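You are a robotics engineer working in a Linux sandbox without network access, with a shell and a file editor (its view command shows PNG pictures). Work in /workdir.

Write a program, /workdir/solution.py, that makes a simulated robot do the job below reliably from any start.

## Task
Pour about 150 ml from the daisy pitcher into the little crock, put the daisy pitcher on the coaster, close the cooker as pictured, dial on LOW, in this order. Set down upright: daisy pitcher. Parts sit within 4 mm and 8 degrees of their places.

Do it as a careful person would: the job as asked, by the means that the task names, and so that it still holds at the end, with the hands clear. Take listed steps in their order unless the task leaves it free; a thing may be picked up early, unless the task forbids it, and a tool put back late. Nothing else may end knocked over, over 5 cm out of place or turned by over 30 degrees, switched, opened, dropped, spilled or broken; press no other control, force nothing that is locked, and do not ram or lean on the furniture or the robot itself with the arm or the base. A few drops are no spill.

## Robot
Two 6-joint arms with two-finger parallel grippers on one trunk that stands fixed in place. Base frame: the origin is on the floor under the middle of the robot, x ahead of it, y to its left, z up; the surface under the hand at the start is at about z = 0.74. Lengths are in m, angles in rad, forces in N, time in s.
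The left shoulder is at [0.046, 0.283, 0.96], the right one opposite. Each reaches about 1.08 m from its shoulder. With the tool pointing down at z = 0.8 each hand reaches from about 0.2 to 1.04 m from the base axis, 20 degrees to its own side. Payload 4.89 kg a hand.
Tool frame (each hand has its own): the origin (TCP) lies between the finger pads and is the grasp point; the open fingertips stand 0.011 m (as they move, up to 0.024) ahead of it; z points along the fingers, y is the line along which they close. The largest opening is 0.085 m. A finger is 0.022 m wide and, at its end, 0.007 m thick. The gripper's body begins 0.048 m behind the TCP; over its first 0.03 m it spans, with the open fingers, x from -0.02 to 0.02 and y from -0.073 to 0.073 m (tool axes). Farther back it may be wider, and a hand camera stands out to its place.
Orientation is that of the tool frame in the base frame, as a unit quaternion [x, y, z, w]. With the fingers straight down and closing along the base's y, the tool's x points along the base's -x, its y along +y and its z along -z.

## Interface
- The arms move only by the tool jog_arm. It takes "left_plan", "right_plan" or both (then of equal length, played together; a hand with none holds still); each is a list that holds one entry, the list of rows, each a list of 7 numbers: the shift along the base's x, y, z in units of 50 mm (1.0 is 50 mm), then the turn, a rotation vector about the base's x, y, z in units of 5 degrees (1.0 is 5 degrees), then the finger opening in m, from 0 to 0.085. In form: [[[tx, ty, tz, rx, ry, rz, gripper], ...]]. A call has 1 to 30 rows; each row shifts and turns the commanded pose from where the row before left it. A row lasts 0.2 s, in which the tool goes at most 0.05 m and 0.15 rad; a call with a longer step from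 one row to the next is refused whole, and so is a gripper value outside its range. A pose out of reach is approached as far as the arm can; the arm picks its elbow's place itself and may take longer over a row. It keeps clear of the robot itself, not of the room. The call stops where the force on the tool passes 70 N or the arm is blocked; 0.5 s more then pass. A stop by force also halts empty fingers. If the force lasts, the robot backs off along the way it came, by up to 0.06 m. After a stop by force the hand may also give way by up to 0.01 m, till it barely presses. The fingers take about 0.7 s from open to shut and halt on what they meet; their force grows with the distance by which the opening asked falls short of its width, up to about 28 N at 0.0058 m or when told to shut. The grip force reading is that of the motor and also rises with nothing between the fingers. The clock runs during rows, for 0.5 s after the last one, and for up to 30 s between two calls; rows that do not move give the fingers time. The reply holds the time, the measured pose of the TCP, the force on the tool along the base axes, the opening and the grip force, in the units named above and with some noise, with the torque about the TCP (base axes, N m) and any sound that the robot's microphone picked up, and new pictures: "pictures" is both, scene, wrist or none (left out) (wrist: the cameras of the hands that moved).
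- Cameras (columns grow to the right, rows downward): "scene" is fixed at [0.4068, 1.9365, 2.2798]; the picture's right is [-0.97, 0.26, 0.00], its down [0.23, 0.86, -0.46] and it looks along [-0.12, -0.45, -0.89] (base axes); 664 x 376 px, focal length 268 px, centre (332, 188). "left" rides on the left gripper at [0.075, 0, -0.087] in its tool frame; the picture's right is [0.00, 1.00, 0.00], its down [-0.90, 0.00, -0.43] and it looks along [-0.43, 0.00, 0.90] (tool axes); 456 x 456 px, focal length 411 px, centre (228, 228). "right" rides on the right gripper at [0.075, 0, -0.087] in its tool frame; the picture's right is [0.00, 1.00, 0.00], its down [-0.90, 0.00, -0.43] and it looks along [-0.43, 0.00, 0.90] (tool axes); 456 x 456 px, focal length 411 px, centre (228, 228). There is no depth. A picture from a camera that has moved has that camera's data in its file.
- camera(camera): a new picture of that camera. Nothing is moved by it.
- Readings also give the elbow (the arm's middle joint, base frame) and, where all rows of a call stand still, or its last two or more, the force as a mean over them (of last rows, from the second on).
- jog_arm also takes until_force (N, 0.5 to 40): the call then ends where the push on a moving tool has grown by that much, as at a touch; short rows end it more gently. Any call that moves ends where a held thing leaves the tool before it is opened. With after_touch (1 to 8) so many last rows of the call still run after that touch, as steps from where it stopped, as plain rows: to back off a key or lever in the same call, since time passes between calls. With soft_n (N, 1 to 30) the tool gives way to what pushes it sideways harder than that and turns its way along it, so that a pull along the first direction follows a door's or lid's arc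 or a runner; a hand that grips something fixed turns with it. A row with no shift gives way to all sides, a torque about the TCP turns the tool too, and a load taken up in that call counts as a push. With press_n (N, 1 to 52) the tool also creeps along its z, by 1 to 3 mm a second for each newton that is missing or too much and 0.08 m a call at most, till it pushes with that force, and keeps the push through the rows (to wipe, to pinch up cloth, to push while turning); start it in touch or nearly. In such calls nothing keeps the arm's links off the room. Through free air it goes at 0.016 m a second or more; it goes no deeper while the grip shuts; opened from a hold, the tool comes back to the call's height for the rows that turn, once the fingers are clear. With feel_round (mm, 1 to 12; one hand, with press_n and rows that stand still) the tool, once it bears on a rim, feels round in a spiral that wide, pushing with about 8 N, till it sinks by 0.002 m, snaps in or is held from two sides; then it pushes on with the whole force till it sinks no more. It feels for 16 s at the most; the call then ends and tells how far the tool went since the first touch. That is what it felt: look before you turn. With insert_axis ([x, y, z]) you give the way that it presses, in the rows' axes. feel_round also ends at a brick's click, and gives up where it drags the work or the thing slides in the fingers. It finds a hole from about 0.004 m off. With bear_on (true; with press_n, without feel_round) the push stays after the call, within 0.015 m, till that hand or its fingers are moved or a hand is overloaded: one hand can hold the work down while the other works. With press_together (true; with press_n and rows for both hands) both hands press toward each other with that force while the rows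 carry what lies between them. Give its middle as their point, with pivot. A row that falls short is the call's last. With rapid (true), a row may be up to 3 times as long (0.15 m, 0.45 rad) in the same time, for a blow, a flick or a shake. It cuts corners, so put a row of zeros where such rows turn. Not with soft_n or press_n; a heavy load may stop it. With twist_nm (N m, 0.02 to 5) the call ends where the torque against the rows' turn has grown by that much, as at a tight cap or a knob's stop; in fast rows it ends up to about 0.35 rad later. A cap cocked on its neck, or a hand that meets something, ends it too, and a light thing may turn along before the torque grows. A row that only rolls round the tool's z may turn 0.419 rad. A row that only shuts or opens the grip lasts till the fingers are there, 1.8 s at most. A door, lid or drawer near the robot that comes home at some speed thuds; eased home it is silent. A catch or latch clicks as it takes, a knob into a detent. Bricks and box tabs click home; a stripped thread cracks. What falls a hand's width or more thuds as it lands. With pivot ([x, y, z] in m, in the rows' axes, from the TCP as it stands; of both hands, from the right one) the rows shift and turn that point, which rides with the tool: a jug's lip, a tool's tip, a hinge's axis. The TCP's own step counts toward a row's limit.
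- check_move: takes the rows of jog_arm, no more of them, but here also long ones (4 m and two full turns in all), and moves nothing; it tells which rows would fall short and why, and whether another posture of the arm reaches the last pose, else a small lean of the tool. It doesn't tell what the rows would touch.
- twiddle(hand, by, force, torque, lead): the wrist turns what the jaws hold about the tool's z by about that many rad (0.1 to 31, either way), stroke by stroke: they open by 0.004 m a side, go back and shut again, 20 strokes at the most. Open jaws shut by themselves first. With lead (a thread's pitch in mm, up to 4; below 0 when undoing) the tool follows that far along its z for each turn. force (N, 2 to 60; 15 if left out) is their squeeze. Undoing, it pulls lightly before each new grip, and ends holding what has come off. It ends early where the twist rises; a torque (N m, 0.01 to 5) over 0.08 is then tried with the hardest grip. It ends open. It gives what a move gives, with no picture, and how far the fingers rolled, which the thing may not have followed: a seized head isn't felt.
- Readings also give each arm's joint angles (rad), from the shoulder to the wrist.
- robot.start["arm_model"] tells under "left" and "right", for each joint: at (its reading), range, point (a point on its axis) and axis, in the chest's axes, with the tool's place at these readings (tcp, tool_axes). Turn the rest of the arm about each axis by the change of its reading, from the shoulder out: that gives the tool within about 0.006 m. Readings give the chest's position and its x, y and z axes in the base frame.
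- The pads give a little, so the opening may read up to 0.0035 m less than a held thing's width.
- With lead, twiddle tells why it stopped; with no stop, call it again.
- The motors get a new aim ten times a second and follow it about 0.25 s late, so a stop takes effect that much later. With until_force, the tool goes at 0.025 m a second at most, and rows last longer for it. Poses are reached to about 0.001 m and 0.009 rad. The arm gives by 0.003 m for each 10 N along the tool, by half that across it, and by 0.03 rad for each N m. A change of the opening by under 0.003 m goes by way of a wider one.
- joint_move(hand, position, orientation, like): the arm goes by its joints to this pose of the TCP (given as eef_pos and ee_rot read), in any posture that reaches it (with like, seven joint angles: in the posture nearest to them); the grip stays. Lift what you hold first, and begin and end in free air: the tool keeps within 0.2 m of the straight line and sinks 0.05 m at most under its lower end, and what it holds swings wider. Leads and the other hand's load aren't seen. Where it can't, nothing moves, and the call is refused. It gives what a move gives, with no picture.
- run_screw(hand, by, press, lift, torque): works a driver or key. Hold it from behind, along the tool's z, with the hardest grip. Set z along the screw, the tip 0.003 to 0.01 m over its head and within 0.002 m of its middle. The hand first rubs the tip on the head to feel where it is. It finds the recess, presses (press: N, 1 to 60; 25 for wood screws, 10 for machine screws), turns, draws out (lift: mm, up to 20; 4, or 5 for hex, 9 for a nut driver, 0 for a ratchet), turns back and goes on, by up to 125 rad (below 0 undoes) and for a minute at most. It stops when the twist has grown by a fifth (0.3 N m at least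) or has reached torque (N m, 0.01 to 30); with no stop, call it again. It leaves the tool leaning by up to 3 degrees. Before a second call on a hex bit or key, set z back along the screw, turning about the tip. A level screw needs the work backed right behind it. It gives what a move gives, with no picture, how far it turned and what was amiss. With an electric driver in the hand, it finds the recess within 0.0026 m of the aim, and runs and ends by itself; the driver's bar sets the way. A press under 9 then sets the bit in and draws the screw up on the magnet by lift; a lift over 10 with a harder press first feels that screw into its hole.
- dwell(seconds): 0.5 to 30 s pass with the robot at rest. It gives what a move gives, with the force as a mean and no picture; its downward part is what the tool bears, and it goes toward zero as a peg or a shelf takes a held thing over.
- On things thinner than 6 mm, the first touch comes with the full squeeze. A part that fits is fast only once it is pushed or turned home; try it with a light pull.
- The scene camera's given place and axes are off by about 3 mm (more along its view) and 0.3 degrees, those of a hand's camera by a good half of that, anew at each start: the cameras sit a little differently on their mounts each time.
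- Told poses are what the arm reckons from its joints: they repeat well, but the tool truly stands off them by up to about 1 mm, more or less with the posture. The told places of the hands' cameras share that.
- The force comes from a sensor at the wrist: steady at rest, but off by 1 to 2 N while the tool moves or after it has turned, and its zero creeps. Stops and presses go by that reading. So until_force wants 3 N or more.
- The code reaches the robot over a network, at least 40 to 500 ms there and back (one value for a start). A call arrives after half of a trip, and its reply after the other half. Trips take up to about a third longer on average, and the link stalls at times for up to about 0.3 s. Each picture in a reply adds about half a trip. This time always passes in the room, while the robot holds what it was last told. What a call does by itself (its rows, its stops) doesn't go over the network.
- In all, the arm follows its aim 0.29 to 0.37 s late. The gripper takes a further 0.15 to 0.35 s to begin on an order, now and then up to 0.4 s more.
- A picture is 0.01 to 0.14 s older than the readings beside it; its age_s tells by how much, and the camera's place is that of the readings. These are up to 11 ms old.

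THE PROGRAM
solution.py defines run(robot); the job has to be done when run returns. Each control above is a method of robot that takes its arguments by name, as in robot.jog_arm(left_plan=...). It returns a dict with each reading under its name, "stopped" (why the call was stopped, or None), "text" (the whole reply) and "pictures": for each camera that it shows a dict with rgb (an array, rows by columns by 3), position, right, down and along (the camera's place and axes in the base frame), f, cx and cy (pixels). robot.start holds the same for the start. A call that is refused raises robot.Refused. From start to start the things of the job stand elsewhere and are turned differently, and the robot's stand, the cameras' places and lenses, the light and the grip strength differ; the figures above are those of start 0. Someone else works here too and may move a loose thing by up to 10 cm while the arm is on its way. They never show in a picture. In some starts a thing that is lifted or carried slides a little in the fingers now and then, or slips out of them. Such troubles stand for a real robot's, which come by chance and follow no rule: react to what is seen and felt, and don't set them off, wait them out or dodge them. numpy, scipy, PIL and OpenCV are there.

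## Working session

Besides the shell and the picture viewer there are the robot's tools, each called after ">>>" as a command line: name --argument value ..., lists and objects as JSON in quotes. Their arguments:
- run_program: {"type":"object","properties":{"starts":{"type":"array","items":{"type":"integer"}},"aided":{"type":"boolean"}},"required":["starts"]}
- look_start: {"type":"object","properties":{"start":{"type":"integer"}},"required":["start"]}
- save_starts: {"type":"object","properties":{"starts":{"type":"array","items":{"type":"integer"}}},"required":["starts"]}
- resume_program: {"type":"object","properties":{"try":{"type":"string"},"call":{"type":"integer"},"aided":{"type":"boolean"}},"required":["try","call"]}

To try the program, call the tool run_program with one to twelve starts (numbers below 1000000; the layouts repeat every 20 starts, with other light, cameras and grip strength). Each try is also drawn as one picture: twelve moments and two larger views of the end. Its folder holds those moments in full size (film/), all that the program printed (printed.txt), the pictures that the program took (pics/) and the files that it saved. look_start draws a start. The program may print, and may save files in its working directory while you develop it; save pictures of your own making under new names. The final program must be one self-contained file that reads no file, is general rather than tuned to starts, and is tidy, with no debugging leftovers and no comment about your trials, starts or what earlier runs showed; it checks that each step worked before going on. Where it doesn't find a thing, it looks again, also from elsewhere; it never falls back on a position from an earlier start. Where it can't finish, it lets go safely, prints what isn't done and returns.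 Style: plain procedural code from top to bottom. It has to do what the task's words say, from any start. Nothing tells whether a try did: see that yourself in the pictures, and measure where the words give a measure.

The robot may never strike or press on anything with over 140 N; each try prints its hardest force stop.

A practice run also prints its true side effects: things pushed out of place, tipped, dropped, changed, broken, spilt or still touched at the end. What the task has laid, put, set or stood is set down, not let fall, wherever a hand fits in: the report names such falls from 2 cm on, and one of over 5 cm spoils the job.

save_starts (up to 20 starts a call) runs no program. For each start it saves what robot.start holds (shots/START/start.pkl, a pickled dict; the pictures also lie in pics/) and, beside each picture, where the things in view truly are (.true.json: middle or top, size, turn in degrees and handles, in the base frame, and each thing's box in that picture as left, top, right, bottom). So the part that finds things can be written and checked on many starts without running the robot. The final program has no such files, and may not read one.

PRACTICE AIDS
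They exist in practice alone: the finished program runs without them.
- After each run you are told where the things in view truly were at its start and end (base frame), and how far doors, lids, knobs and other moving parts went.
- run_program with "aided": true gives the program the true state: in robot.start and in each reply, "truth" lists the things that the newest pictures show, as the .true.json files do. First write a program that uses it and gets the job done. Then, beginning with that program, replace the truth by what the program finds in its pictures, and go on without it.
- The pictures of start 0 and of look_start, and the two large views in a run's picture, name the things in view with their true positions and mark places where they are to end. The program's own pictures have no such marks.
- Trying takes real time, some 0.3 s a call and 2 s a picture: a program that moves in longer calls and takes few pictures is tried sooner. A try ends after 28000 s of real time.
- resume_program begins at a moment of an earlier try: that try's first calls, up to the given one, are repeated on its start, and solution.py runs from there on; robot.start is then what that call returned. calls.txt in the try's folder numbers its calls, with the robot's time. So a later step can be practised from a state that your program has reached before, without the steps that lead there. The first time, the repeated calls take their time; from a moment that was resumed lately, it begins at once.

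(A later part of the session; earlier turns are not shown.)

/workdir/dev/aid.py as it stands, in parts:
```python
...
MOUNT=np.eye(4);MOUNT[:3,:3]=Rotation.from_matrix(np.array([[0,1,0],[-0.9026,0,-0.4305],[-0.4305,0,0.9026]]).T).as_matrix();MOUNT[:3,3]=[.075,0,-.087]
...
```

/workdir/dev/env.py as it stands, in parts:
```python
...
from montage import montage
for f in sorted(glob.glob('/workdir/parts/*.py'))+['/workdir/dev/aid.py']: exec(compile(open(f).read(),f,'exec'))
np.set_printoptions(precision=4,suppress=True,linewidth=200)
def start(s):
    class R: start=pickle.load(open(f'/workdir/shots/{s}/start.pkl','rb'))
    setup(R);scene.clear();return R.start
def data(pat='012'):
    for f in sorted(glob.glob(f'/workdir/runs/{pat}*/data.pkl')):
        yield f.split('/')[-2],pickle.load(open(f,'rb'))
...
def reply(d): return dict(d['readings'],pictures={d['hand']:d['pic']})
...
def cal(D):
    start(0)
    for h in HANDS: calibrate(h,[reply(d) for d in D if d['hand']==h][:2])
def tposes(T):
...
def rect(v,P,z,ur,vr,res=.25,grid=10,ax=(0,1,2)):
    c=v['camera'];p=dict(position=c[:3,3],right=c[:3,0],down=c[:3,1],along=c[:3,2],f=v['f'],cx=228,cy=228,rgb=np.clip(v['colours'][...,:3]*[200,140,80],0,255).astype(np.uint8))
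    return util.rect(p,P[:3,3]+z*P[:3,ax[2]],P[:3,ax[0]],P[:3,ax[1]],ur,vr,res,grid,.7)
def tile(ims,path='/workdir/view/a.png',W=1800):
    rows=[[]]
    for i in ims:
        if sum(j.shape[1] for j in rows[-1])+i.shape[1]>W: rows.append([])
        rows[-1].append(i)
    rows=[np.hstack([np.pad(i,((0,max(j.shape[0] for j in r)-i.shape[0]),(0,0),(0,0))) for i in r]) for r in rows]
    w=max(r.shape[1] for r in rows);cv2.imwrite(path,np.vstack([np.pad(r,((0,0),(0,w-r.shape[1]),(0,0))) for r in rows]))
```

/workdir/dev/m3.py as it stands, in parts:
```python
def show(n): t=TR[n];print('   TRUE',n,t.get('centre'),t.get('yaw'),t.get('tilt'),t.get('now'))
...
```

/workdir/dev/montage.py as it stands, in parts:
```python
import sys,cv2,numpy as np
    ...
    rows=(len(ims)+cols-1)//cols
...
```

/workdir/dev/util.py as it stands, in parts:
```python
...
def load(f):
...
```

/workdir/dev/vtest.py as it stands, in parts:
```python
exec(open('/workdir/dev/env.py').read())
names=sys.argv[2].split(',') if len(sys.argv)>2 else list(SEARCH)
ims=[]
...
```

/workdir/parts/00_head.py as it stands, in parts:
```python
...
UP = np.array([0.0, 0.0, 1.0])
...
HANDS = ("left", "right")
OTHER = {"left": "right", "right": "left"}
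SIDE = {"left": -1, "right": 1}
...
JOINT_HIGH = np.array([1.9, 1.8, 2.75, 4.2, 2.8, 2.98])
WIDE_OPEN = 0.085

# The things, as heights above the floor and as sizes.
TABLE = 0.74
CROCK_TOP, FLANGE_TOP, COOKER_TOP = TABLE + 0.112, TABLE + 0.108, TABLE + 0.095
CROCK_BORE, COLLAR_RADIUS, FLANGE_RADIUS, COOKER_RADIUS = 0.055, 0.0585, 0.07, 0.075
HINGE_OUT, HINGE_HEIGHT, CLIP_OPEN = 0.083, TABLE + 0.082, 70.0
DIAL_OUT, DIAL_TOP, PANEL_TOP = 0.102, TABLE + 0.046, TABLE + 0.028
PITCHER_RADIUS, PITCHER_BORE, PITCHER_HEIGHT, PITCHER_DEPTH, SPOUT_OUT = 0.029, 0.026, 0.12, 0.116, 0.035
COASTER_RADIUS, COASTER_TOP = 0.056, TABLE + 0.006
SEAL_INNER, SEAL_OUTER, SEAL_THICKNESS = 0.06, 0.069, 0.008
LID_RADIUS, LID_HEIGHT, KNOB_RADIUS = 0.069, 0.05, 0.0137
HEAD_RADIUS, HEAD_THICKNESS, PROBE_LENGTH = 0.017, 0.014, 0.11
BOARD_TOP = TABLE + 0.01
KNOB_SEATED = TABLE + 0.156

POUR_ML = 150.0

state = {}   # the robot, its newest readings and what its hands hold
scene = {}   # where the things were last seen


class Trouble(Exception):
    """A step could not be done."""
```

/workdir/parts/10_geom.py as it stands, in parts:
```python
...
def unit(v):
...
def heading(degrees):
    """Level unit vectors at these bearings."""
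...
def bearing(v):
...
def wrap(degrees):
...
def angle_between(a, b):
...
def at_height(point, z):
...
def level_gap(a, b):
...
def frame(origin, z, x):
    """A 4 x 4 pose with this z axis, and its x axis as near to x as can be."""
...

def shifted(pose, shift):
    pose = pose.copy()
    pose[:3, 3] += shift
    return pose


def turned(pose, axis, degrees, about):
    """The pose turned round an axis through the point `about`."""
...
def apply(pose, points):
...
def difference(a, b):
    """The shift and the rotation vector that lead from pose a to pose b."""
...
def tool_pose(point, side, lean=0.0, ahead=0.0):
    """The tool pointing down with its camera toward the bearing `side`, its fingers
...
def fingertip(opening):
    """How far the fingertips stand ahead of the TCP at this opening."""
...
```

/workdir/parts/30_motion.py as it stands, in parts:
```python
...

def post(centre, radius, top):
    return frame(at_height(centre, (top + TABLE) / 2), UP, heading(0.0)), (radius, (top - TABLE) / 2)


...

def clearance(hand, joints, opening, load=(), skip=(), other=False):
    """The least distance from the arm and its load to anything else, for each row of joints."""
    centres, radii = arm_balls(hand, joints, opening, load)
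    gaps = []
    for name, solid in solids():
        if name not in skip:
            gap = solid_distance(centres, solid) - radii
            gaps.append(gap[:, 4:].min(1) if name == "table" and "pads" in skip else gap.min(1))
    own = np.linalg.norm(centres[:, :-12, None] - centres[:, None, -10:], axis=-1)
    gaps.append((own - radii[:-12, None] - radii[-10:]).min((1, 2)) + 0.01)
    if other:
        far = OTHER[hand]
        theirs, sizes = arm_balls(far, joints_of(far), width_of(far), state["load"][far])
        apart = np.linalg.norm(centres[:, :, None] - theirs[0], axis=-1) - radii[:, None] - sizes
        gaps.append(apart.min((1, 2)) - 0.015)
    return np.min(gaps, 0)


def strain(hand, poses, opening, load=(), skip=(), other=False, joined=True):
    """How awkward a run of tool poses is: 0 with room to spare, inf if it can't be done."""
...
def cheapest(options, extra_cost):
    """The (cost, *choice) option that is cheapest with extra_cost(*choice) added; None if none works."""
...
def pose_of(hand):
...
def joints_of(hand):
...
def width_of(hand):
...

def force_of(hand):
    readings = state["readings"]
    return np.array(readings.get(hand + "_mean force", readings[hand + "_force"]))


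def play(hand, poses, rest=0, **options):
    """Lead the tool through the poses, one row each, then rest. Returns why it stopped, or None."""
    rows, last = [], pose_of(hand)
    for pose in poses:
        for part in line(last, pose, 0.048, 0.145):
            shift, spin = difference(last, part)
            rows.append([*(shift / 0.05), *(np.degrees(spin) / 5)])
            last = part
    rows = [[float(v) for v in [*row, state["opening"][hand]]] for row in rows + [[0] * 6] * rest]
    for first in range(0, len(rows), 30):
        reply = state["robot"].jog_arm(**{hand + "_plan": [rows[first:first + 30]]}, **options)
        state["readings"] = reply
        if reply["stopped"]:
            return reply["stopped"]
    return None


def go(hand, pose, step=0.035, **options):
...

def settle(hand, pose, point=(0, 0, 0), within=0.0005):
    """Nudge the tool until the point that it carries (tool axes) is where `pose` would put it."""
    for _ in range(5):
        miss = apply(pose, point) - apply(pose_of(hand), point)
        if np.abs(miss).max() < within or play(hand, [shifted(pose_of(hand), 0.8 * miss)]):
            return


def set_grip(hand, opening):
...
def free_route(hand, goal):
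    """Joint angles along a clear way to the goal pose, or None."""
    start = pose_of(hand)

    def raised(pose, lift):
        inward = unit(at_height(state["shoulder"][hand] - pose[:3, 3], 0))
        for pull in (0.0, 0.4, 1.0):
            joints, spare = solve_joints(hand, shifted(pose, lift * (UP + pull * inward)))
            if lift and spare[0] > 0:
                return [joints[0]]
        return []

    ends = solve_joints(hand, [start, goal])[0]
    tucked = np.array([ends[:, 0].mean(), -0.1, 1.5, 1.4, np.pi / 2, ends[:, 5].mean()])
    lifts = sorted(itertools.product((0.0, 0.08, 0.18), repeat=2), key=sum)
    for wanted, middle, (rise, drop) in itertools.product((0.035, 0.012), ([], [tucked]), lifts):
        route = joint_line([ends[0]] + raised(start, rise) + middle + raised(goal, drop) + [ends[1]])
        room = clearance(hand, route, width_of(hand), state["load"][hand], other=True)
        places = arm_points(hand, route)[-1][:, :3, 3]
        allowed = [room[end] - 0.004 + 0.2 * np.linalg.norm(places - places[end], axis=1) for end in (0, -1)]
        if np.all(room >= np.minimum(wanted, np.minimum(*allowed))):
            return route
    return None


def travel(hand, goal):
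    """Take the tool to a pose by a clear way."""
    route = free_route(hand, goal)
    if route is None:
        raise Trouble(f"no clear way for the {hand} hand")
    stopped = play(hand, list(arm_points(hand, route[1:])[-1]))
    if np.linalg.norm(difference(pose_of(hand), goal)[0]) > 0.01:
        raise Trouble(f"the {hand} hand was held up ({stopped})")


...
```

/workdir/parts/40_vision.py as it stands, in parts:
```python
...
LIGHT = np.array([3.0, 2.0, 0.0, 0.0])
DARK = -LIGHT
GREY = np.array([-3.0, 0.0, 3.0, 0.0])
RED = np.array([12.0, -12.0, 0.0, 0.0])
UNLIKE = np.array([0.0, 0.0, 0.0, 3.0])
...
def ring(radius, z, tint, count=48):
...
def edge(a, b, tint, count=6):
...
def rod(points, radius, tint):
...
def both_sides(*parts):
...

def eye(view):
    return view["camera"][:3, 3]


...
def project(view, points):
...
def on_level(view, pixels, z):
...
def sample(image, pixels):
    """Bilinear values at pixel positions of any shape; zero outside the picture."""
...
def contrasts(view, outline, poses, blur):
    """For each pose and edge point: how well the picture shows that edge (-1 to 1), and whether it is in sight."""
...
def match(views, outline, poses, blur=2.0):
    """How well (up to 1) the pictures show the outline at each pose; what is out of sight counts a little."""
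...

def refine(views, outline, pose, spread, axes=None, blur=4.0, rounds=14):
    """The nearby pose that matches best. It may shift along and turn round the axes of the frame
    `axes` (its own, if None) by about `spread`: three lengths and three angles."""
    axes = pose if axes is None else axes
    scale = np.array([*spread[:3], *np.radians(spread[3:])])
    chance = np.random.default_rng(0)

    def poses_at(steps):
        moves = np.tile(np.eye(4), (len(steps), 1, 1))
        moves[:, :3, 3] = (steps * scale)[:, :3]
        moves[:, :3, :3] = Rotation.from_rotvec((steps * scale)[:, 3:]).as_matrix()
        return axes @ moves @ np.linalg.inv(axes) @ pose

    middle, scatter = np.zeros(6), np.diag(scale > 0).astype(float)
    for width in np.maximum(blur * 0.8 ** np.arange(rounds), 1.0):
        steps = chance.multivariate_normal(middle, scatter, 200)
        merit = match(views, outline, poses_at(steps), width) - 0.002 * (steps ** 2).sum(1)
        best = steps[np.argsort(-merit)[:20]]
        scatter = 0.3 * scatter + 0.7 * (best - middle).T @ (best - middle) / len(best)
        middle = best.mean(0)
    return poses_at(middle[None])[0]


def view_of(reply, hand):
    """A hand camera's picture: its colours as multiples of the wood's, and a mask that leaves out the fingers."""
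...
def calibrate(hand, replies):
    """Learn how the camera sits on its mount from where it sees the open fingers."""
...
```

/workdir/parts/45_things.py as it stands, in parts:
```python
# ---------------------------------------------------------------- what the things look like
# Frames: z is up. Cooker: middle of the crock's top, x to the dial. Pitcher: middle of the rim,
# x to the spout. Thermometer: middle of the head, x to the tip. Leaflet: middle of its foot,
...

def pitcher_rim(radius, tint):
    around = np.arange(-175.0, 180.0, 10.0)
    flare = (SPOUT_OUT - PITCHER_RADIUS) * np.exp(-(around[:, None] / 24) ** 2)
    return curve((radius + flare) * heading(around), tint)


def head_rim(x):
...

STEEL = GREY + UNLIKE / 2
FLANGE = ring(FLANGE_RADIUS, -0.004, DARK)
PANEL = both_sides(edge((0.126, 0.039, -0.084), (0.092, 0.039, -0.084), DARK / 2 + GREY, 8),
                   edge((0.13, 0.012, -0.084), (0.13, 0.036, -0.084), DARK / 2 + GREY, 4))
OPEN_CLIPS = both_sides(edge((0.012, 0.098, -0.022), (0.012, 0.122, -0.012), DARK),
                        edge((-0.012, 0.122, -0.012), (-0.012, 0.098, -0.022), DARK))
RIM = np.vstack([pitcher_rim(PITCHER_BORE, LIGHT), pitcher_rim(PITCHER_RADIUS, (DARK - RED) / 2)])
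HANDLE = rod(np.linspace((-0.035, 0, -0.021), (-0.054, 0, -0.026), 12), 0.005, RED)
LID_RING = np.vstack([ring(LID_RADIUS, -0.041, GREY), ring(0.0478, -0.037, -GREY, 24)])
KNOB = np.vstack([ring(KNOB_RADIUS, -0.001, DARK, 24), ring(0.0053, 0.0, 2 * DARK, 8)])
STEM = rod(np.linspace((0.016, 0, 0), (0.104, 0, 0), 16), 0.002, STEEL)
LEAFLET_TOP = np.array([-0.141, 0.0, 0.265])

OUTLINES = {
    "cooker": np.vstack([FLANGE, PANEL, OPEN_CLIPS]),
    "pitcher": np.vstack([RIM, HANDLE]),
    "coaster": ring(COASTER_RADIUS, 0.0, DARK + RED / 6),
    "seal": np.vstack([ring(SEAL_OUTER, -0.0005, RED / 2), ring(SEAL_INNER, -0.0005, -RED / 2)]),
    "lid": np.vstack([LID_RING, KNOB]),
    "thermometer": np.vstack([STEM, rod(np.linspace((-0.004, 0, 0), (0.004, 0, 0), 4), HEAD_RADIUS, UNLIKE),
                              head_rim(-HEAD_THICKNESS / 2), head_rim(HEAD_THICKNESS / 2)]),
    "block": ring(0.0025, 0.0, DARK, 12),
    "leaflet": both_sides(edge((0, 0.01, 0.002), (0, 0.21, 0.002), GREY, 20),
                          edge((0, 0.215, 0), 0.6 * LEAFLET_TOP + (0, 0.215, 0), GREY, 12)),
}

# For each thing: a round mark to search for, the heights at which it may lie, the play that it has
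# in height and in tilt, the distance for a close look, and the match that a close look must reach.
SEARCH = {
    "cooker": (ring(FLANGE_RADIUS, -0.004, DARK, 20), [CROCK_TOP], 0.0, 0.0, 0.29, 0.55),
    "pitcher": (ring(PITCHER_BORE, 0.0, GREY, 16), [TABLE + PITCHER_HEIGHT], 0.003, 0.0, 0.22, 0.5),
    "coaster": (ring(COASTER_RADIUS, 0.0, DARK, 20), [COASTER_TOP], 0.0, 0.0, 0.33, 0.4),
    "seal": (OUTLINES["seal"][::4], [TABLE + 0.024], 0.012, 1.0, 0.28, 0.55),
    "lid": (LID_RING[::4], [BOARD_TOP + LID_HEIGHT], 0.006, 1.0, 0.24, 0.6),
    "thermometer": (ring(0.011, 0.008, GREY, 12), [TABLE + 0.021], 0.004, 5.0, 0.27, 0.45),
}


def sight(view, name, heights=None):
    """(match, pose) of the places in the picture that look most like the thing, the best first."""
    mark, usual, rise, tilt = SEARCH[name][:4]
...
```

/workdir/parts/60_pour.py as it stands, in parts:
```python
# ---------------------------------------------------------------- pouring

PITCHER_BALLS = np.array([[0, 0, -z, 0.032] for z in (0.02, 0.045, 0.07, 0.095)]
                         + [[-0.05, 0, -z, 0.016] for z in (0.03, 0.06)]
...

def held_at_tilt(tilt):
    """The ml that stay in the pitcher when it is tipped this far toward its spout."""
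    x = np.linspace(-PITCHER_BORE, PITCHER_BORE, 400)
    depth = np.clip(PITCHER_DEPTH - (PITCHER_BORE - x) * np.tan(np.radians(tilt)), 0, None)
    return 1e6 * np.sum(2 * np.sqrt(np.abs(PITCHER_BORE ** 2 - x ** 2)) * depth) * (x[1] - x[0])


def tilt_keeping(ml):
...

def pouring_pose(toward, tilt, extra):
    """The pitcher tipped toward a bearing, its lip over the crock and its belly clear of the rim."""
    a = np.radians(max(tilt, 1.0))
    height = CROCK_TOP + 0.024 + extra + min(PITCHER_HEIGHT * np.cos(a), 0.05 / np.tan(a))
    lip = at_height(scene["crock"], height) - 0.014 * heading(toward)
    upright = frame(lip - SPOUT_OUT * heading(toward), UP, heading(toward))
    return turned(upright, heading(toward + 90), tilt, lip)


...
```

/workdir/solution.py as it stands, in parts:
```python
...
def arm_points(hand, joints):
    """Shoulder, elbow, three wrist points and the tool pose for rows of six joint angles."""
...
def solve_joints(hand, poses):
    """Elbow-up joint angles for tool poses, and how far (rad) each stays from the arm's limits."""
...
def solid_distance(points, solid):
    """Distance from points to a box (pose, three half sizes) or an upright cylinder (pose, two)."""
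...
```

View /workdir/view/a.png

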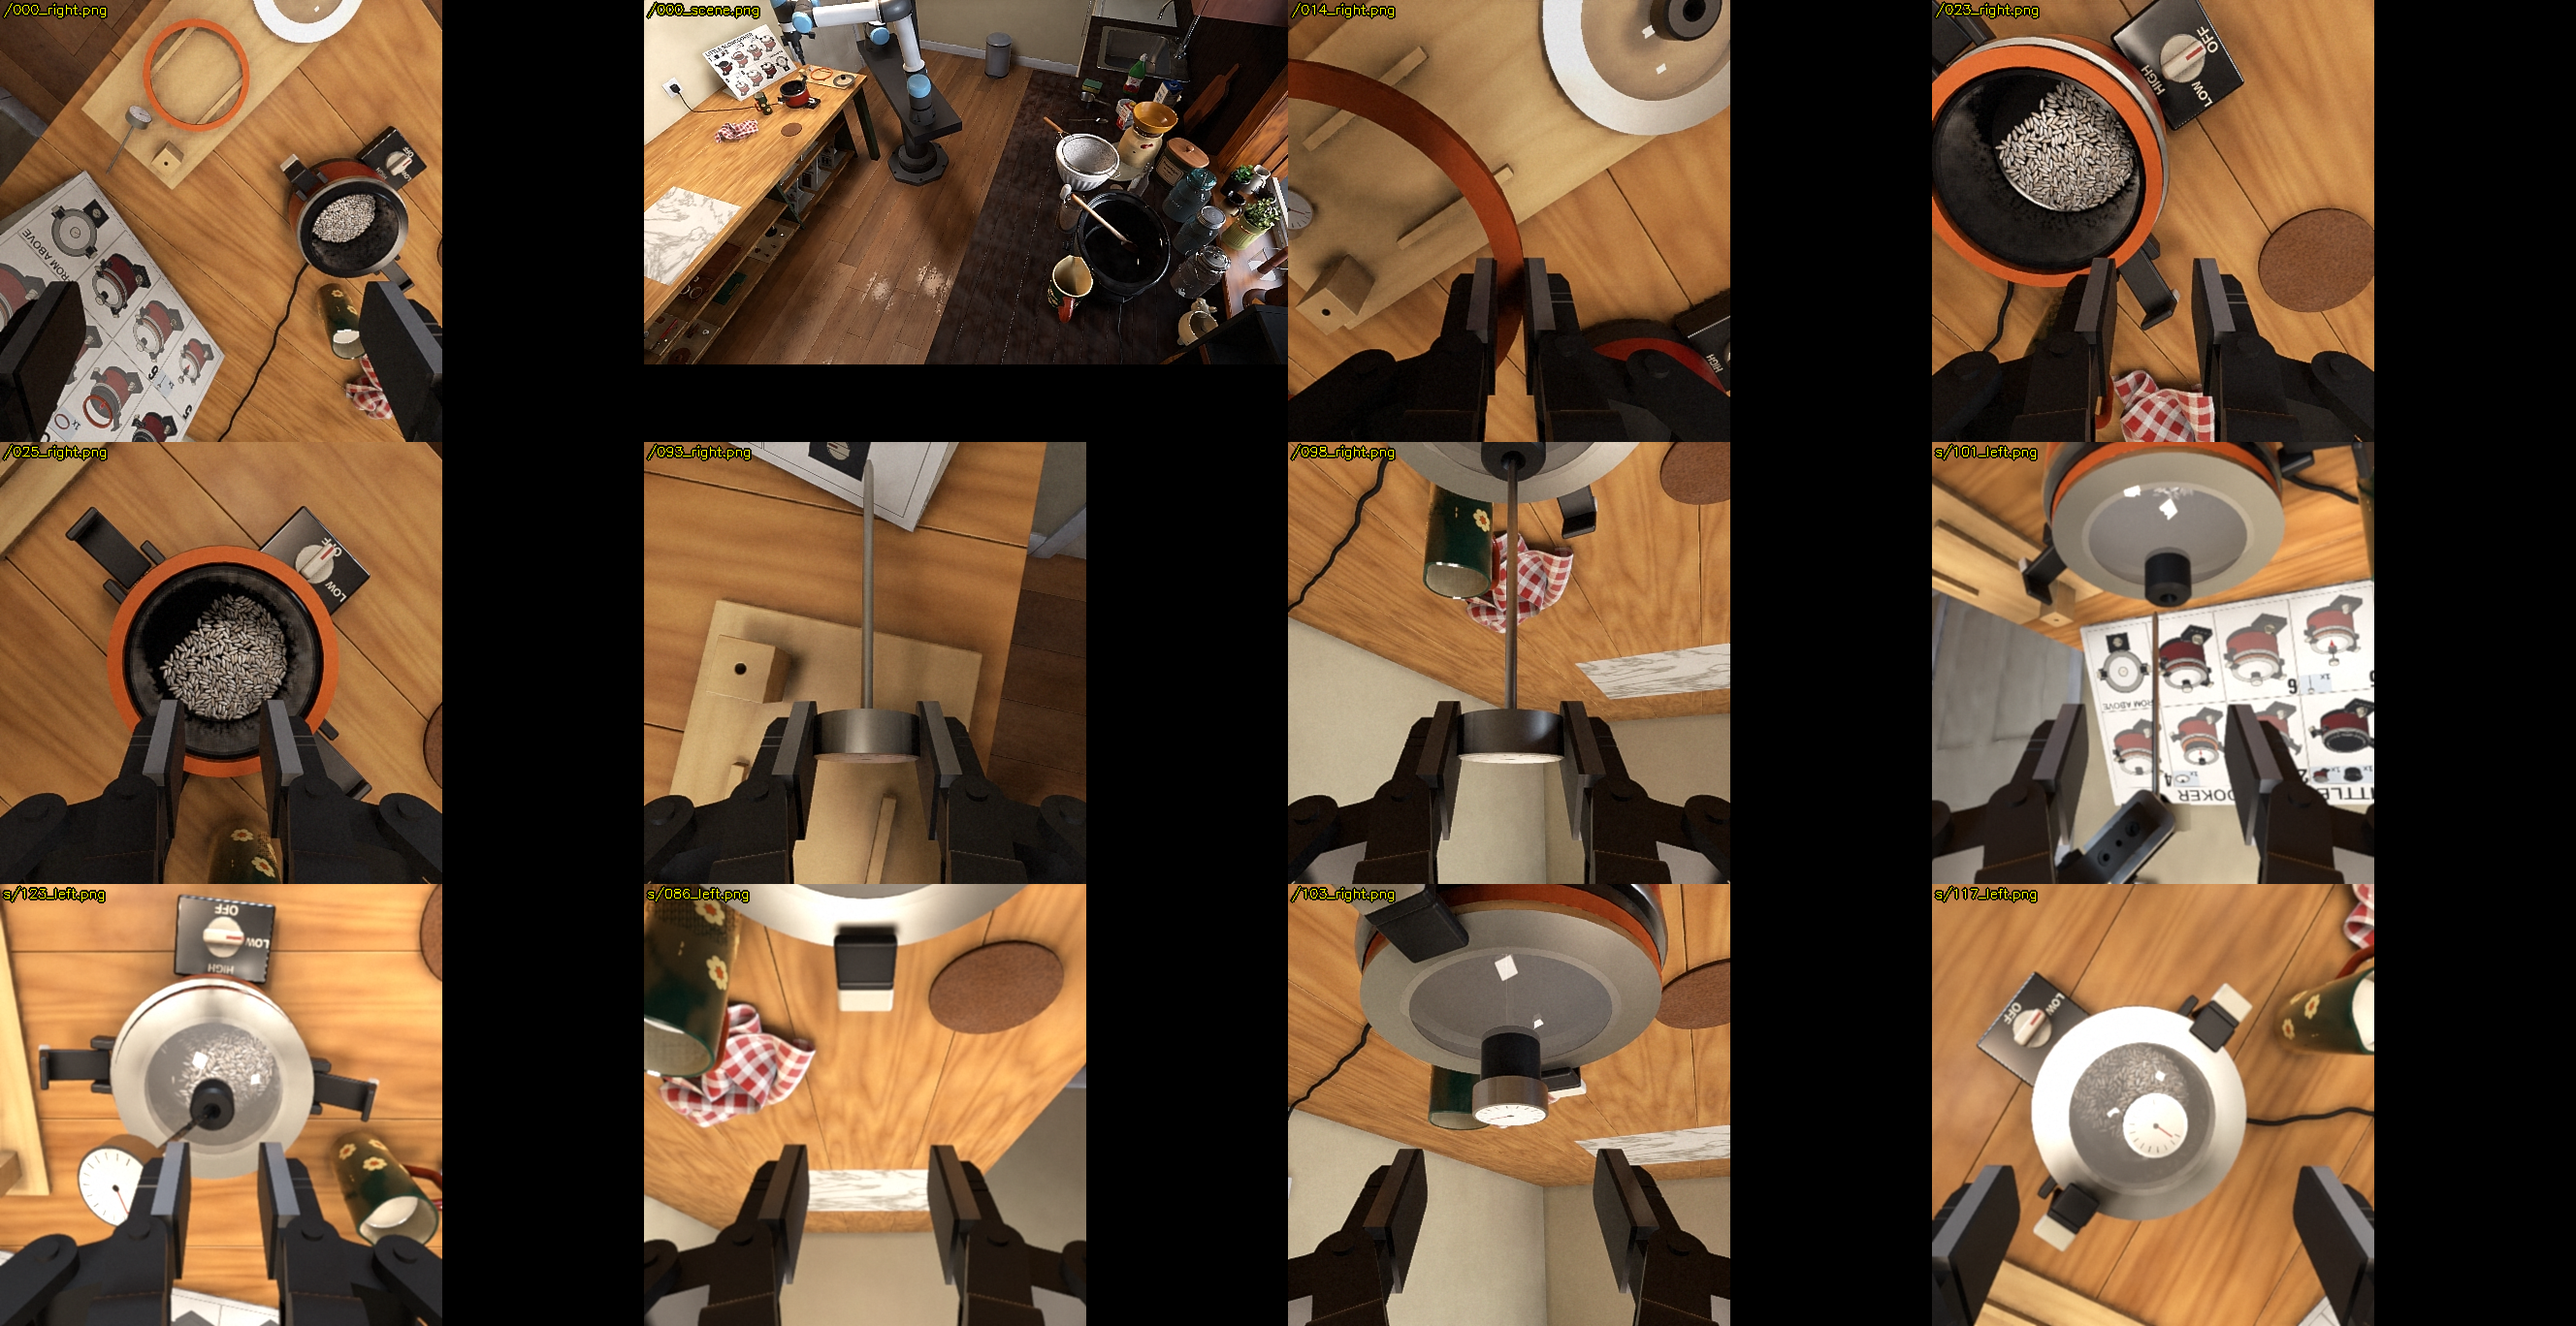

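```bash
cd /workdir && cat >> dev/env.py <<'E'
def fake(f,w=.0852):
    p=util.load(f);h='left' if 'left' in f else 'right'
    t=frame(np.array(p['position']),p['along'],np.array(p['right']))@np.linalg.inv(MOUNT)
    return {'pictures':{h:p},h+'_eef_pos':t[:3,3],h+'_grip_width':w},h
E
tail -4 runs/009_start1/printed.txt | cut -c1-150; cat > /tmp/p.py <<'E'
exec(open('/workdir/dev/env.py').read())
start(0);r,h=fake('runs/009_start1/pics/117_left.png');calibrate(h,[r]);v=view_of(r,h)
P=refine([v],np.vstack([PANEL,ring(.07,.005,GREY)]),frame(np.array([.647,-.112,.852]),UP,heading(135.)),(.005,.005,0,0,0,4),blur=10,rounds=20);print(P)
ims=[rect(v,P,.016,(-30,30),(50,120),.15),rect(v,P,.016,(-30,30),(-120,-50),.15),rect(v,P,.056,(-25,25),(-25,25),.12)]
for n,D in data('012_start2[26]'):
    cal(D);T=tposes(D[-1]['truth']);V={d['label']:view_of(reply(d),d['hand']) for d in D}
    if n[-1]=='2': ims+=[rect(V['pitcher'],T['cooker'],-.012,(-150,-70),(-60,20),.2,ax=(1,2,0))]
    else: ims+=[rect(V['coaster'],T['cooker'],.012,(70,150),(-60,20),.2,ax=(1,2,0))]
start(0);r,h=fake('runs/007_start1/pics/101_left.png',.045);v=view_of(r,h)
ims+=[rect(v,P,.012,(-150,-70),(-60,20),.2,ax=(1,2,0))]
im=cv2.imread('runs/002_start3/pics/012_right.png');ims.append(im)
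tile(ims)
E
python3 /tmp/p.py
```

```text
 #48 187.4 l 2 [0.6016, -0.0093, 0.8278] F [1.0, -0.6, -0.6] w 0.0215 0.2 
   TRUE little cooker dial [0.574, -0.038, 0.777] None None 0.0
   TRUE little crock [0.643, -0.12, 0.811] -143.0 0 None
 #49 193.2 l 24 [0.6258, -0.1264, 1.0063] F [3.0, -0.1, 1.7] w 0.0851 0.1 
[[-0.6044 -0.7967  0.      0.6427]
 [ 0.7967 -0.6044  0.     -0.1208]
 [ 0.      0.      1.      0.852 ]
 [ 0.      0.      0.      1.    ]]
```

View /workdir/view/a.png

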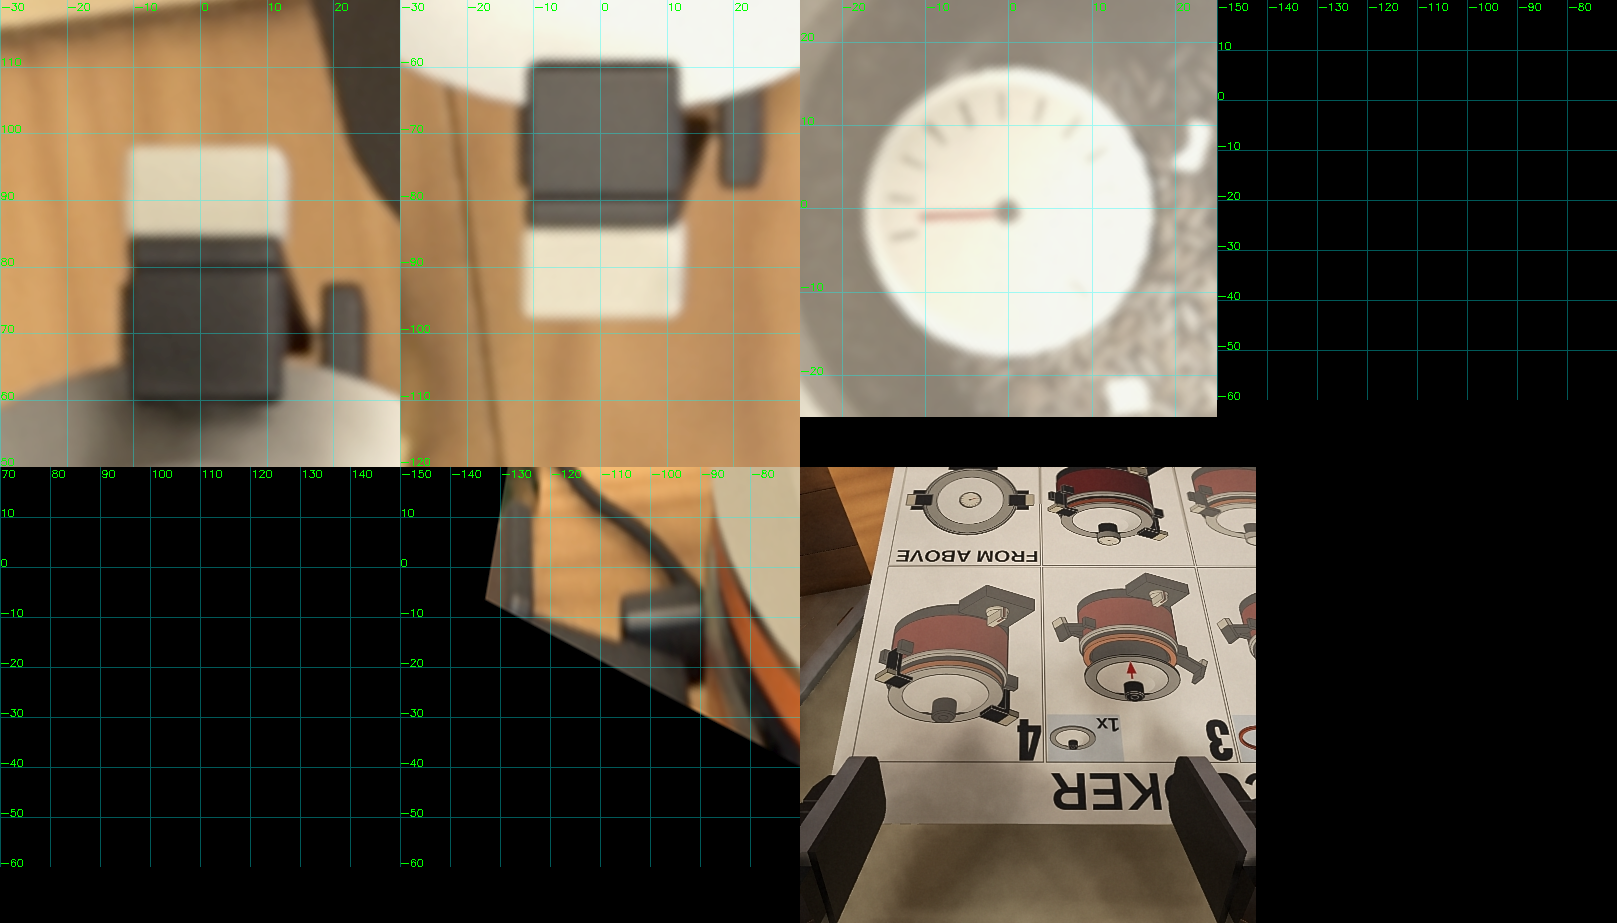

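```bash
cd /workdir && python3 - <<'E'
p='parts/00_head.py';s=open(p).read()
a=s.index('WIDE_OPEN = ')
s=s[:a]+'''WIDE_OPEN = 0.085
MOUNT = np.eye(4)   # a hand's camera in its tool frame
MOUNT[:3, :3] = Rotation.from_euler("zy", [90, -25.5], degrees=True).as_matrix()
MOUNT[:3, 3] = 0.075, 0.0, -0.087

# The things, as heights above the floor and as sizes.
TABLE = 0.74
CROCK_TOP, FLANGE_RADIUS, COOKER_RADIUS = TABLE + 0.112, 0.0697, 0.075
HINGE_OUT, HINGE_DOWN, CLIP_OPEN, CLIP_WIDTH = 0.083, 0.03, 70.0, 0.024
DIAL = np.array([0.102, 0.0, -0.066])   # the middle of the dial's top, from the crock's
PITCHER_RADIUS, PITCHER_BORE, PITCHER_HEIGHT, PITCHER_DEPTH, SPOUT_OUT = 0.0287, 0.026, 0.12, 0.116, 0.0355
COASTER_RADIUS, COASTER_TOP = 0.056, TABLE + 0.006
SEAL_INNER, SEAL_OUTER, SEAL_SEATED = 0.0595, 0.069, TABLE + 0.116
LID_RADIUS, KNOB_RADIUS, KNOB_SEATED = 0.07, 0.0138, TABLE + 0.156
HEAD_RADIUS, HEAD_THICKNESS = 0.017, 0.012
PROBE_TIP = np.array([0.111, 0.0, 0.0])

POUR_ML = 150.0

state = {}   # the robot, its newest readings, what its hands hold and how far the job has come
scene = {}   # the poses (4 x 4) in which the things were last seen


class Trouble(Exception):
    """A step could not be done."""


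'''
open(p,'w').write(s)

p='parts/10_geom.py';s=open(p).read()
s=s.replace('''def shifted(''','''def standing(origin, toward=0.0):
    """An upright pose with its x axis at this bearing."""
    return frame(origin, UP, heading(toward))


def facing(pose):
    return bearing(pose[:3, 0])


def backed(tool, distance):
    return shifted(tool, -distance * tool[:3, 2])


def shifted(''')
open(p,'w').write(s)

p='parts/30_motion.py';s=open(p).read()
a=s.index('def post(');b=s.index('def clearance(')
s=s[:a]+'''# The things' frames have z up. Cooker: middle of the crock's top, x to the dial. Pitcher: middle of
# the rim, x to the spout. Thermometer: middle of the head, x to the tip. Leaflet: middle of its foot,
# x to the reader. Board: top of its block, x along the board. The others: middle of the top.
# Their parts are boxes (three half sizes) and cylinders (radius, half height) round a middle.
SHAPES = {
    "cooker": [("cooker", (0, 0, -0.056), (COOKER_RADIUS, 0.056)), ("cooker", (0, 0, -0.03), (0.021, 0.091, 0.008)),
               ("panel", (0.1, 0, -0.098), (0.03, 0.04, 0.014)), ("dial", (0.102, 0, -0.075), (0.016, 0.009))],
    "pitcher": [("pitcher", (0, 0, -0.06), (PITCHER_RADIUS, 0.06)), ("handle", (-0.044, 0, -0.053), (0.017, 0.005, 0.036))],
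    "coaster": [("coaster", (0, 0, -0.003), (COASTER_RADIUS, 0.003))],
    "seal": [("seal", (0, 0, -0.004), (SEAL_OUTER, 0.004))],
    "lid": [("lid", (0, 0, -0.041), (LID_RADIUS, 0.009)), ("knob", (0, 0, -0.016), (KNOB_RADIUS, 0.016))],
    "thermometer": [("thermometer", (0, 0, 0), (0.006, 0.016, 0.016)), ("thermometer", (0.056, 0, 0), (0.055, 0.002, 0.002))],
    "board": [("block", (0, 0, -0.028), (0.012, 0.012, 0.028)), ("board", (0.149, 0.048, -0.05), (0.183, 0.083, 0.005))],
    "wall": [("wall", (-0.5, 0, 0), (0.5, 0.9, 1.5))],
}

# Balls (x, y, z, radius) that cover a thing while it is carried.
BALLS = {
    "pitcher": np.array([[0, 0, -z, 0.031] for z in (0.02, 0.045, 0.07, 0.095)]
                        + [[-0.05, 0, -z, 0.016] for z in (0.03, 0.06)]
                        + [[*0.022 * heading(a)[:2], -0.111, 0.009] for a in (0.0, 90.0, 180.0, 270.0)]),
    "seal": np.array([[*0.064 * heading(a)[:2], -0.004, 0.008] for a in np.arange(0.0, 360.0, 20.0)]),
    "lid": np.array([[*0.056 * heading(a)[:2], -0.038, 0.015] for a in np.arange(0.0, 360.0, 30.0)]),
    "thermometer": np.array([[x, 0, 0, 0.004] for x in np.linspace(0.02, PROBE_TIP[0], 8)]),
}


def clip_pose(side, angle):
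    """A clip in the cooker's frame: origin on its hinge, z along its arm, x outward."""
    hinge = HINGE_OUT * heading(side) - HINGE_DOWN * UP
    return turned(standing(hinge, side), heading(side + 90), angle, hinge)


def carried(name, in_hand):
    return np.column_stack([apply(in_hand, BALLS[name][:, :3]), BALLS[name][:, 3]])


def load_of(hand):
    return carried(*state["held"][hand]) if hand in state["held"] else ()


def solids():
    """What the arms must keep clear of, as (name, solid) pairs."""
    def part(pose, middle, half):
        return shifted(pose, pose[:3, :3] @ middle), half

    found = [("table", part(np.eye(4), (0.6, 0, TABLE - 0.5), (2, 2, 0.5))),
             ("trunk", part(np.eye(4), (-0.03, 0, 0.7), (0.17, 0.55, 0.1)))]
    for name, pose in scene.items():
        found += [(label, part(pose, middle, half)) for label, middle, half in SHAPES.get(name, [])]
    if "cooker" in scene:
        for side, angle in state["clips"].items():
            clip = scene["cooker"] @ clip_pose(side, angle)
            found += [("clips", part(clip, (0, 0, 0.023), (0.003, 0.012, 0.023))),
                      ("clips", part(clip, (-0.004, 0, 0.043), (0.02, 0.012, 0.004)))]
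    if "leaflet" in scene:
        foot = scene["leaflet"]
        found.append(("leaflet", part(turned(foot, foot[:3, 1], -28, foot[:3, 3]), (-0.075, 0, 0.15), (0.08, 0.22, 0.155))))
    return found


'''+s[b:]
s=s.replace('state["load"][far]','load_of(far)').replace('state["load"][hand]','load_of(hand)')
s=s.replace('''        if name not in skip:
            gap = solid_distance(centres, solid) - radii
            gaps.append(gap[:, 4:].min(1) if name == "table" and "pads" in skip else gap.min(1))
''','''        if name not in skip:
            gaps.append((solid_distance(centres, solid) - radii).min(1))
''')
a=s.index('def force_of');b=s.index('def play(')
s=s[:a]+s[b:]
s=s.replace('''        state["readings"] = reply
        if reply["stopped"]:''','''        state["readings"] = reply
        if hand in state["held"] and width_of(hand) < 0.6 * state["held width"]:
            name, in_hand = state["held"].pop(hand)
            state["lost"][name] = pose_of(hand) @ in_hand
            raise Trouble(f"the {name} slipped out of the fingers")
        if reply["stopped"]:''')
s=s.replace("within=0.0005):","within=0.0006):").replace("for _ in range(5):\n        miss","for _ in range(3):\n        miss")
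s=s.replace('''    ends = solve_joints(hand, [start, goal])[0]
''','''    ends, spare = solve_joints(hand, [start, goal])
    alone, shared = (clearance(hand, ends[1:], width_of(hand), load_of(hand), other=other)[0] for other in (False, True))
    if spare[1] < -0.05 or shared < min(alone, 0.02):
        return None
''')
a=s.index('def travel(')
s=s[:a]+'''def travel(hand, goal, make_way=True):
    """Take the tool to a pose by a clear way; the other hand makes way if it must."""
    route = free_route(hand, goal)
    if route is None and make_way and OTHER[hand] not in state["held"]:
        park(OTHER[hand])
        route = free_route(hand, goal)
    if route is None:
        raise Trouble(f"there is no clear way for the {hand} hand")
    stopped = play(hand, list(arm_points(hand, route[1:])[-1]))
    if np.linalg.norm(difference(pose_of(hand), goal)[0]) > 0.01:
        raise Trouble(f"the {hand} hand was held up ({stopped})")


def park(hand):
    """Draw a hand up and aside, out of the other one's way."""
    for swing in (15.0, 40.0, 65.0, 85.0):
        place = state["shoulder"][hand] + 0.36 * heading(-SIDE[hand] * swing) + 0.26 * UP
        if "cooker" not in scene or level_gap(place, scene["cooker"][:3, 3]) > 0.45:
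            break
    if np.linalg.norm(pose_of(hand)[:3, 3] - place) > 0.02:
        travel(hand, tool_pose(place, 180 - SIDE[hand] * swing), make_way=False)


def reach(hand, goal, opening):
    """Travel with the fingers at this opening, and with the other hand out of the way."""
    park(OTHER[hand])
    state["opening"][hand] = opening
    travel(hand, goal)


'''
s=s.replace("room = clearance(hand, route, width_of(hand),","room = clearance(hand, route, max(width_of(hand), state[\"opening\"][hand]),")
open(p,'w').write(s)

p='parts/40_vision.py';s=open(p).read()
s=s.replace('''def eye(view)''','''def placed(pose, outline):
    return np.hstack([apply(pose, outline[:, :3]), outline[:, 3:6] @ pose[:3, :3].T, outline[:, 6:]])


def eye(view)''')
s=s.replace('''def refine(''','''def support(views, outline, pose):
    """The match of those edge points that are in sight; 0 if too few of them are."""
    values, seen = np.concatenate([contrasts(view, outline, pose[None], 2.0) for view in views], 2)
    return values.sum() / seen.sum() if seen.sum() > 0.2 * len(outline) else 0.0


def best_of(views, pose, values, outline_at):
    """(value, match) of the value whose outline the pictures show best."""
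    merits = [support(views, outline_at(value), pose) for value in values]
    return values[int(np.argmax(merits))], max(merits)


def refine(''')
open(p,'w').write(s)

p='parts/45_things.py';s=open(p).read()
a=s.index('# Frames: z is up');b=s.index('def pitcher_rim')
s=s[:a]+'\n'+s[b:]
a=s.index('STEEL = ')
s=s[:a]+'''STEEL = GREY + UNLIKE / 2
FLANGE = ring(FLANGE_RADIUS, -0.004, DARK)
PANEL = both_sides(edge((0.126, 0.039, -0.084), (0.092, 0.039, -0.084), DARK / 2 + GREY, 10),
                   edge((0.13, 0.012, -0.084), (0.13, 0.036, -0.084), DARK / 2 + GREY, 6))
POINTER = np.vstack([rod(np.linspace((0.004, 0, 0), (0.014, 0, 0), 10), 0.0011, RED),
                     both_sides(edge((0.014, 0.0045, 0), (-0.014, 0.0045, 0), LIGHT, 5))])
CLIP = both_sides(edge((-0.0235, 0.01, 0.046), (-0.0235, 0.002, 0.046), DARK, 3),
                  edge((0.0015, 0.002, 0.046), (0.0015, 0.01, 0.046), DARK, 3),
                  edge((0.015, 0.002, 0.046), (0.015, 0.01, 0.046), GREY, 2),
                  edge((-0.002, 0.012, 0.046), (-0.02, 0.012, 0.046), DARK, 3),
                  edge((-0.002, 0.012, 0.04), (-0.002, 0.012, 0.02), DARK, 5))
RIM = np.vstack([pitcher_rim(PITCHER_BORE, LIGHT), pitcher_rim(PITCHER_RADIUS, (DARK - RED) / 2)])
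HANDLE = rod(np.linspace((-0.035, 0, -0.021), (-0.054, 0, -0.026), 12), 0.005, RED)
LID_RING = np.vstack([ring(LID_RADIUS, -0.0397, GREY), ring(0.048, -0.037, UNLIKE, 24)])
KNOB = np.vstack([ring(KNOB_RADIUS, -0.001, DARK, 24), ring(0.0053, 0.0, 2 * DARK, 8)])
KNOB_FLANKS = rod(np.linspace((0, 0, -0.003), (0, 0, -0.018), 8), KNOB_RADIUS, DARK)
PROBE = np.vstack([rod(np.linspace((0.016, 0, 0), (0.104, 0, 0), 16), 0.002, STEEL),
                   rod(np.linspace((-0.004, 0, 0), (0.004, 0, 0), 4), HEAD_RADIUS, UNLIKE)])
HEAD = np.vstack([head_rim(-HEAD_THICKNESS / 2), head_rim(HEAD_THICKNESS / 2)])
LEAFLET = both_sides(edge((0, 0.01, 0.002), (0, 0.21, 0.002), GREY, 10), edge((0, 0.215, 0), (-0.085, 0.215, 0.16), GREY, 6))
OUTLINES = {
    "pitcher": np.vstack([RIM, HANDLE]),
    "coaster": ring(COASTER_RADIUS, 0.0, DARK + RED / 6),
    "seal": np.vstack([ring(SEAL_OUTER, -0.0005, RED / 2), ring(SEAL_INNER, -0.0005, -RED / 2)]),
    "lid": np.vstack([LID_RING, KNOB]),
    "thermometer": np.vstack([PROBE, HEAD]),
}

# For each thing: a round mark to search for, the heights at which it may lie, the play that it has
# in height and in tilt, and the distance for a close look.
SEARCH = {
    "cooker": (ring(0.071, 0.0, DARK / 4 + UNLIKE / 2, 20), [CROCK_TOP], 0.0, 0.0, 0.28),
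    "pitcher": (ring(PITCHER_BORE, 0.0, GREY, 16), [TABLE + PITCHER_HEIGHT], 0.002, 0.0, 0.21),
    "coaster": (ring(COASTER_RADIUS, 0.0, DARK, 20), [COASTER_TOP], 0.0, 0.0, 0.33),
    "seal": (OUTLINES["seal"][::4], [TABLE + 0.024, SEAL_SEATED], 0.01, 2.0, 0.28),
    "lid": (LID_RING[:48:2], [TABLE + 0.058, KNOB_SEATED], 0.006, 2.0, 0.22),
    "thermometer": (ring(0.011, 0.008, GREY, 12), [TABLE + 0.02], 0.0, 0.0, 0.26),
}
LIKELY, SURE = 0.3, 0.42   # how well an outline must match to be worth a closer look, and to be believed


def outline_of(name):
    if name != "cooker":
        return OUTLINES[name]
    clips = [placed(clip_pose(side, angle), CLIP) for side, angle in state["clips"].items()]
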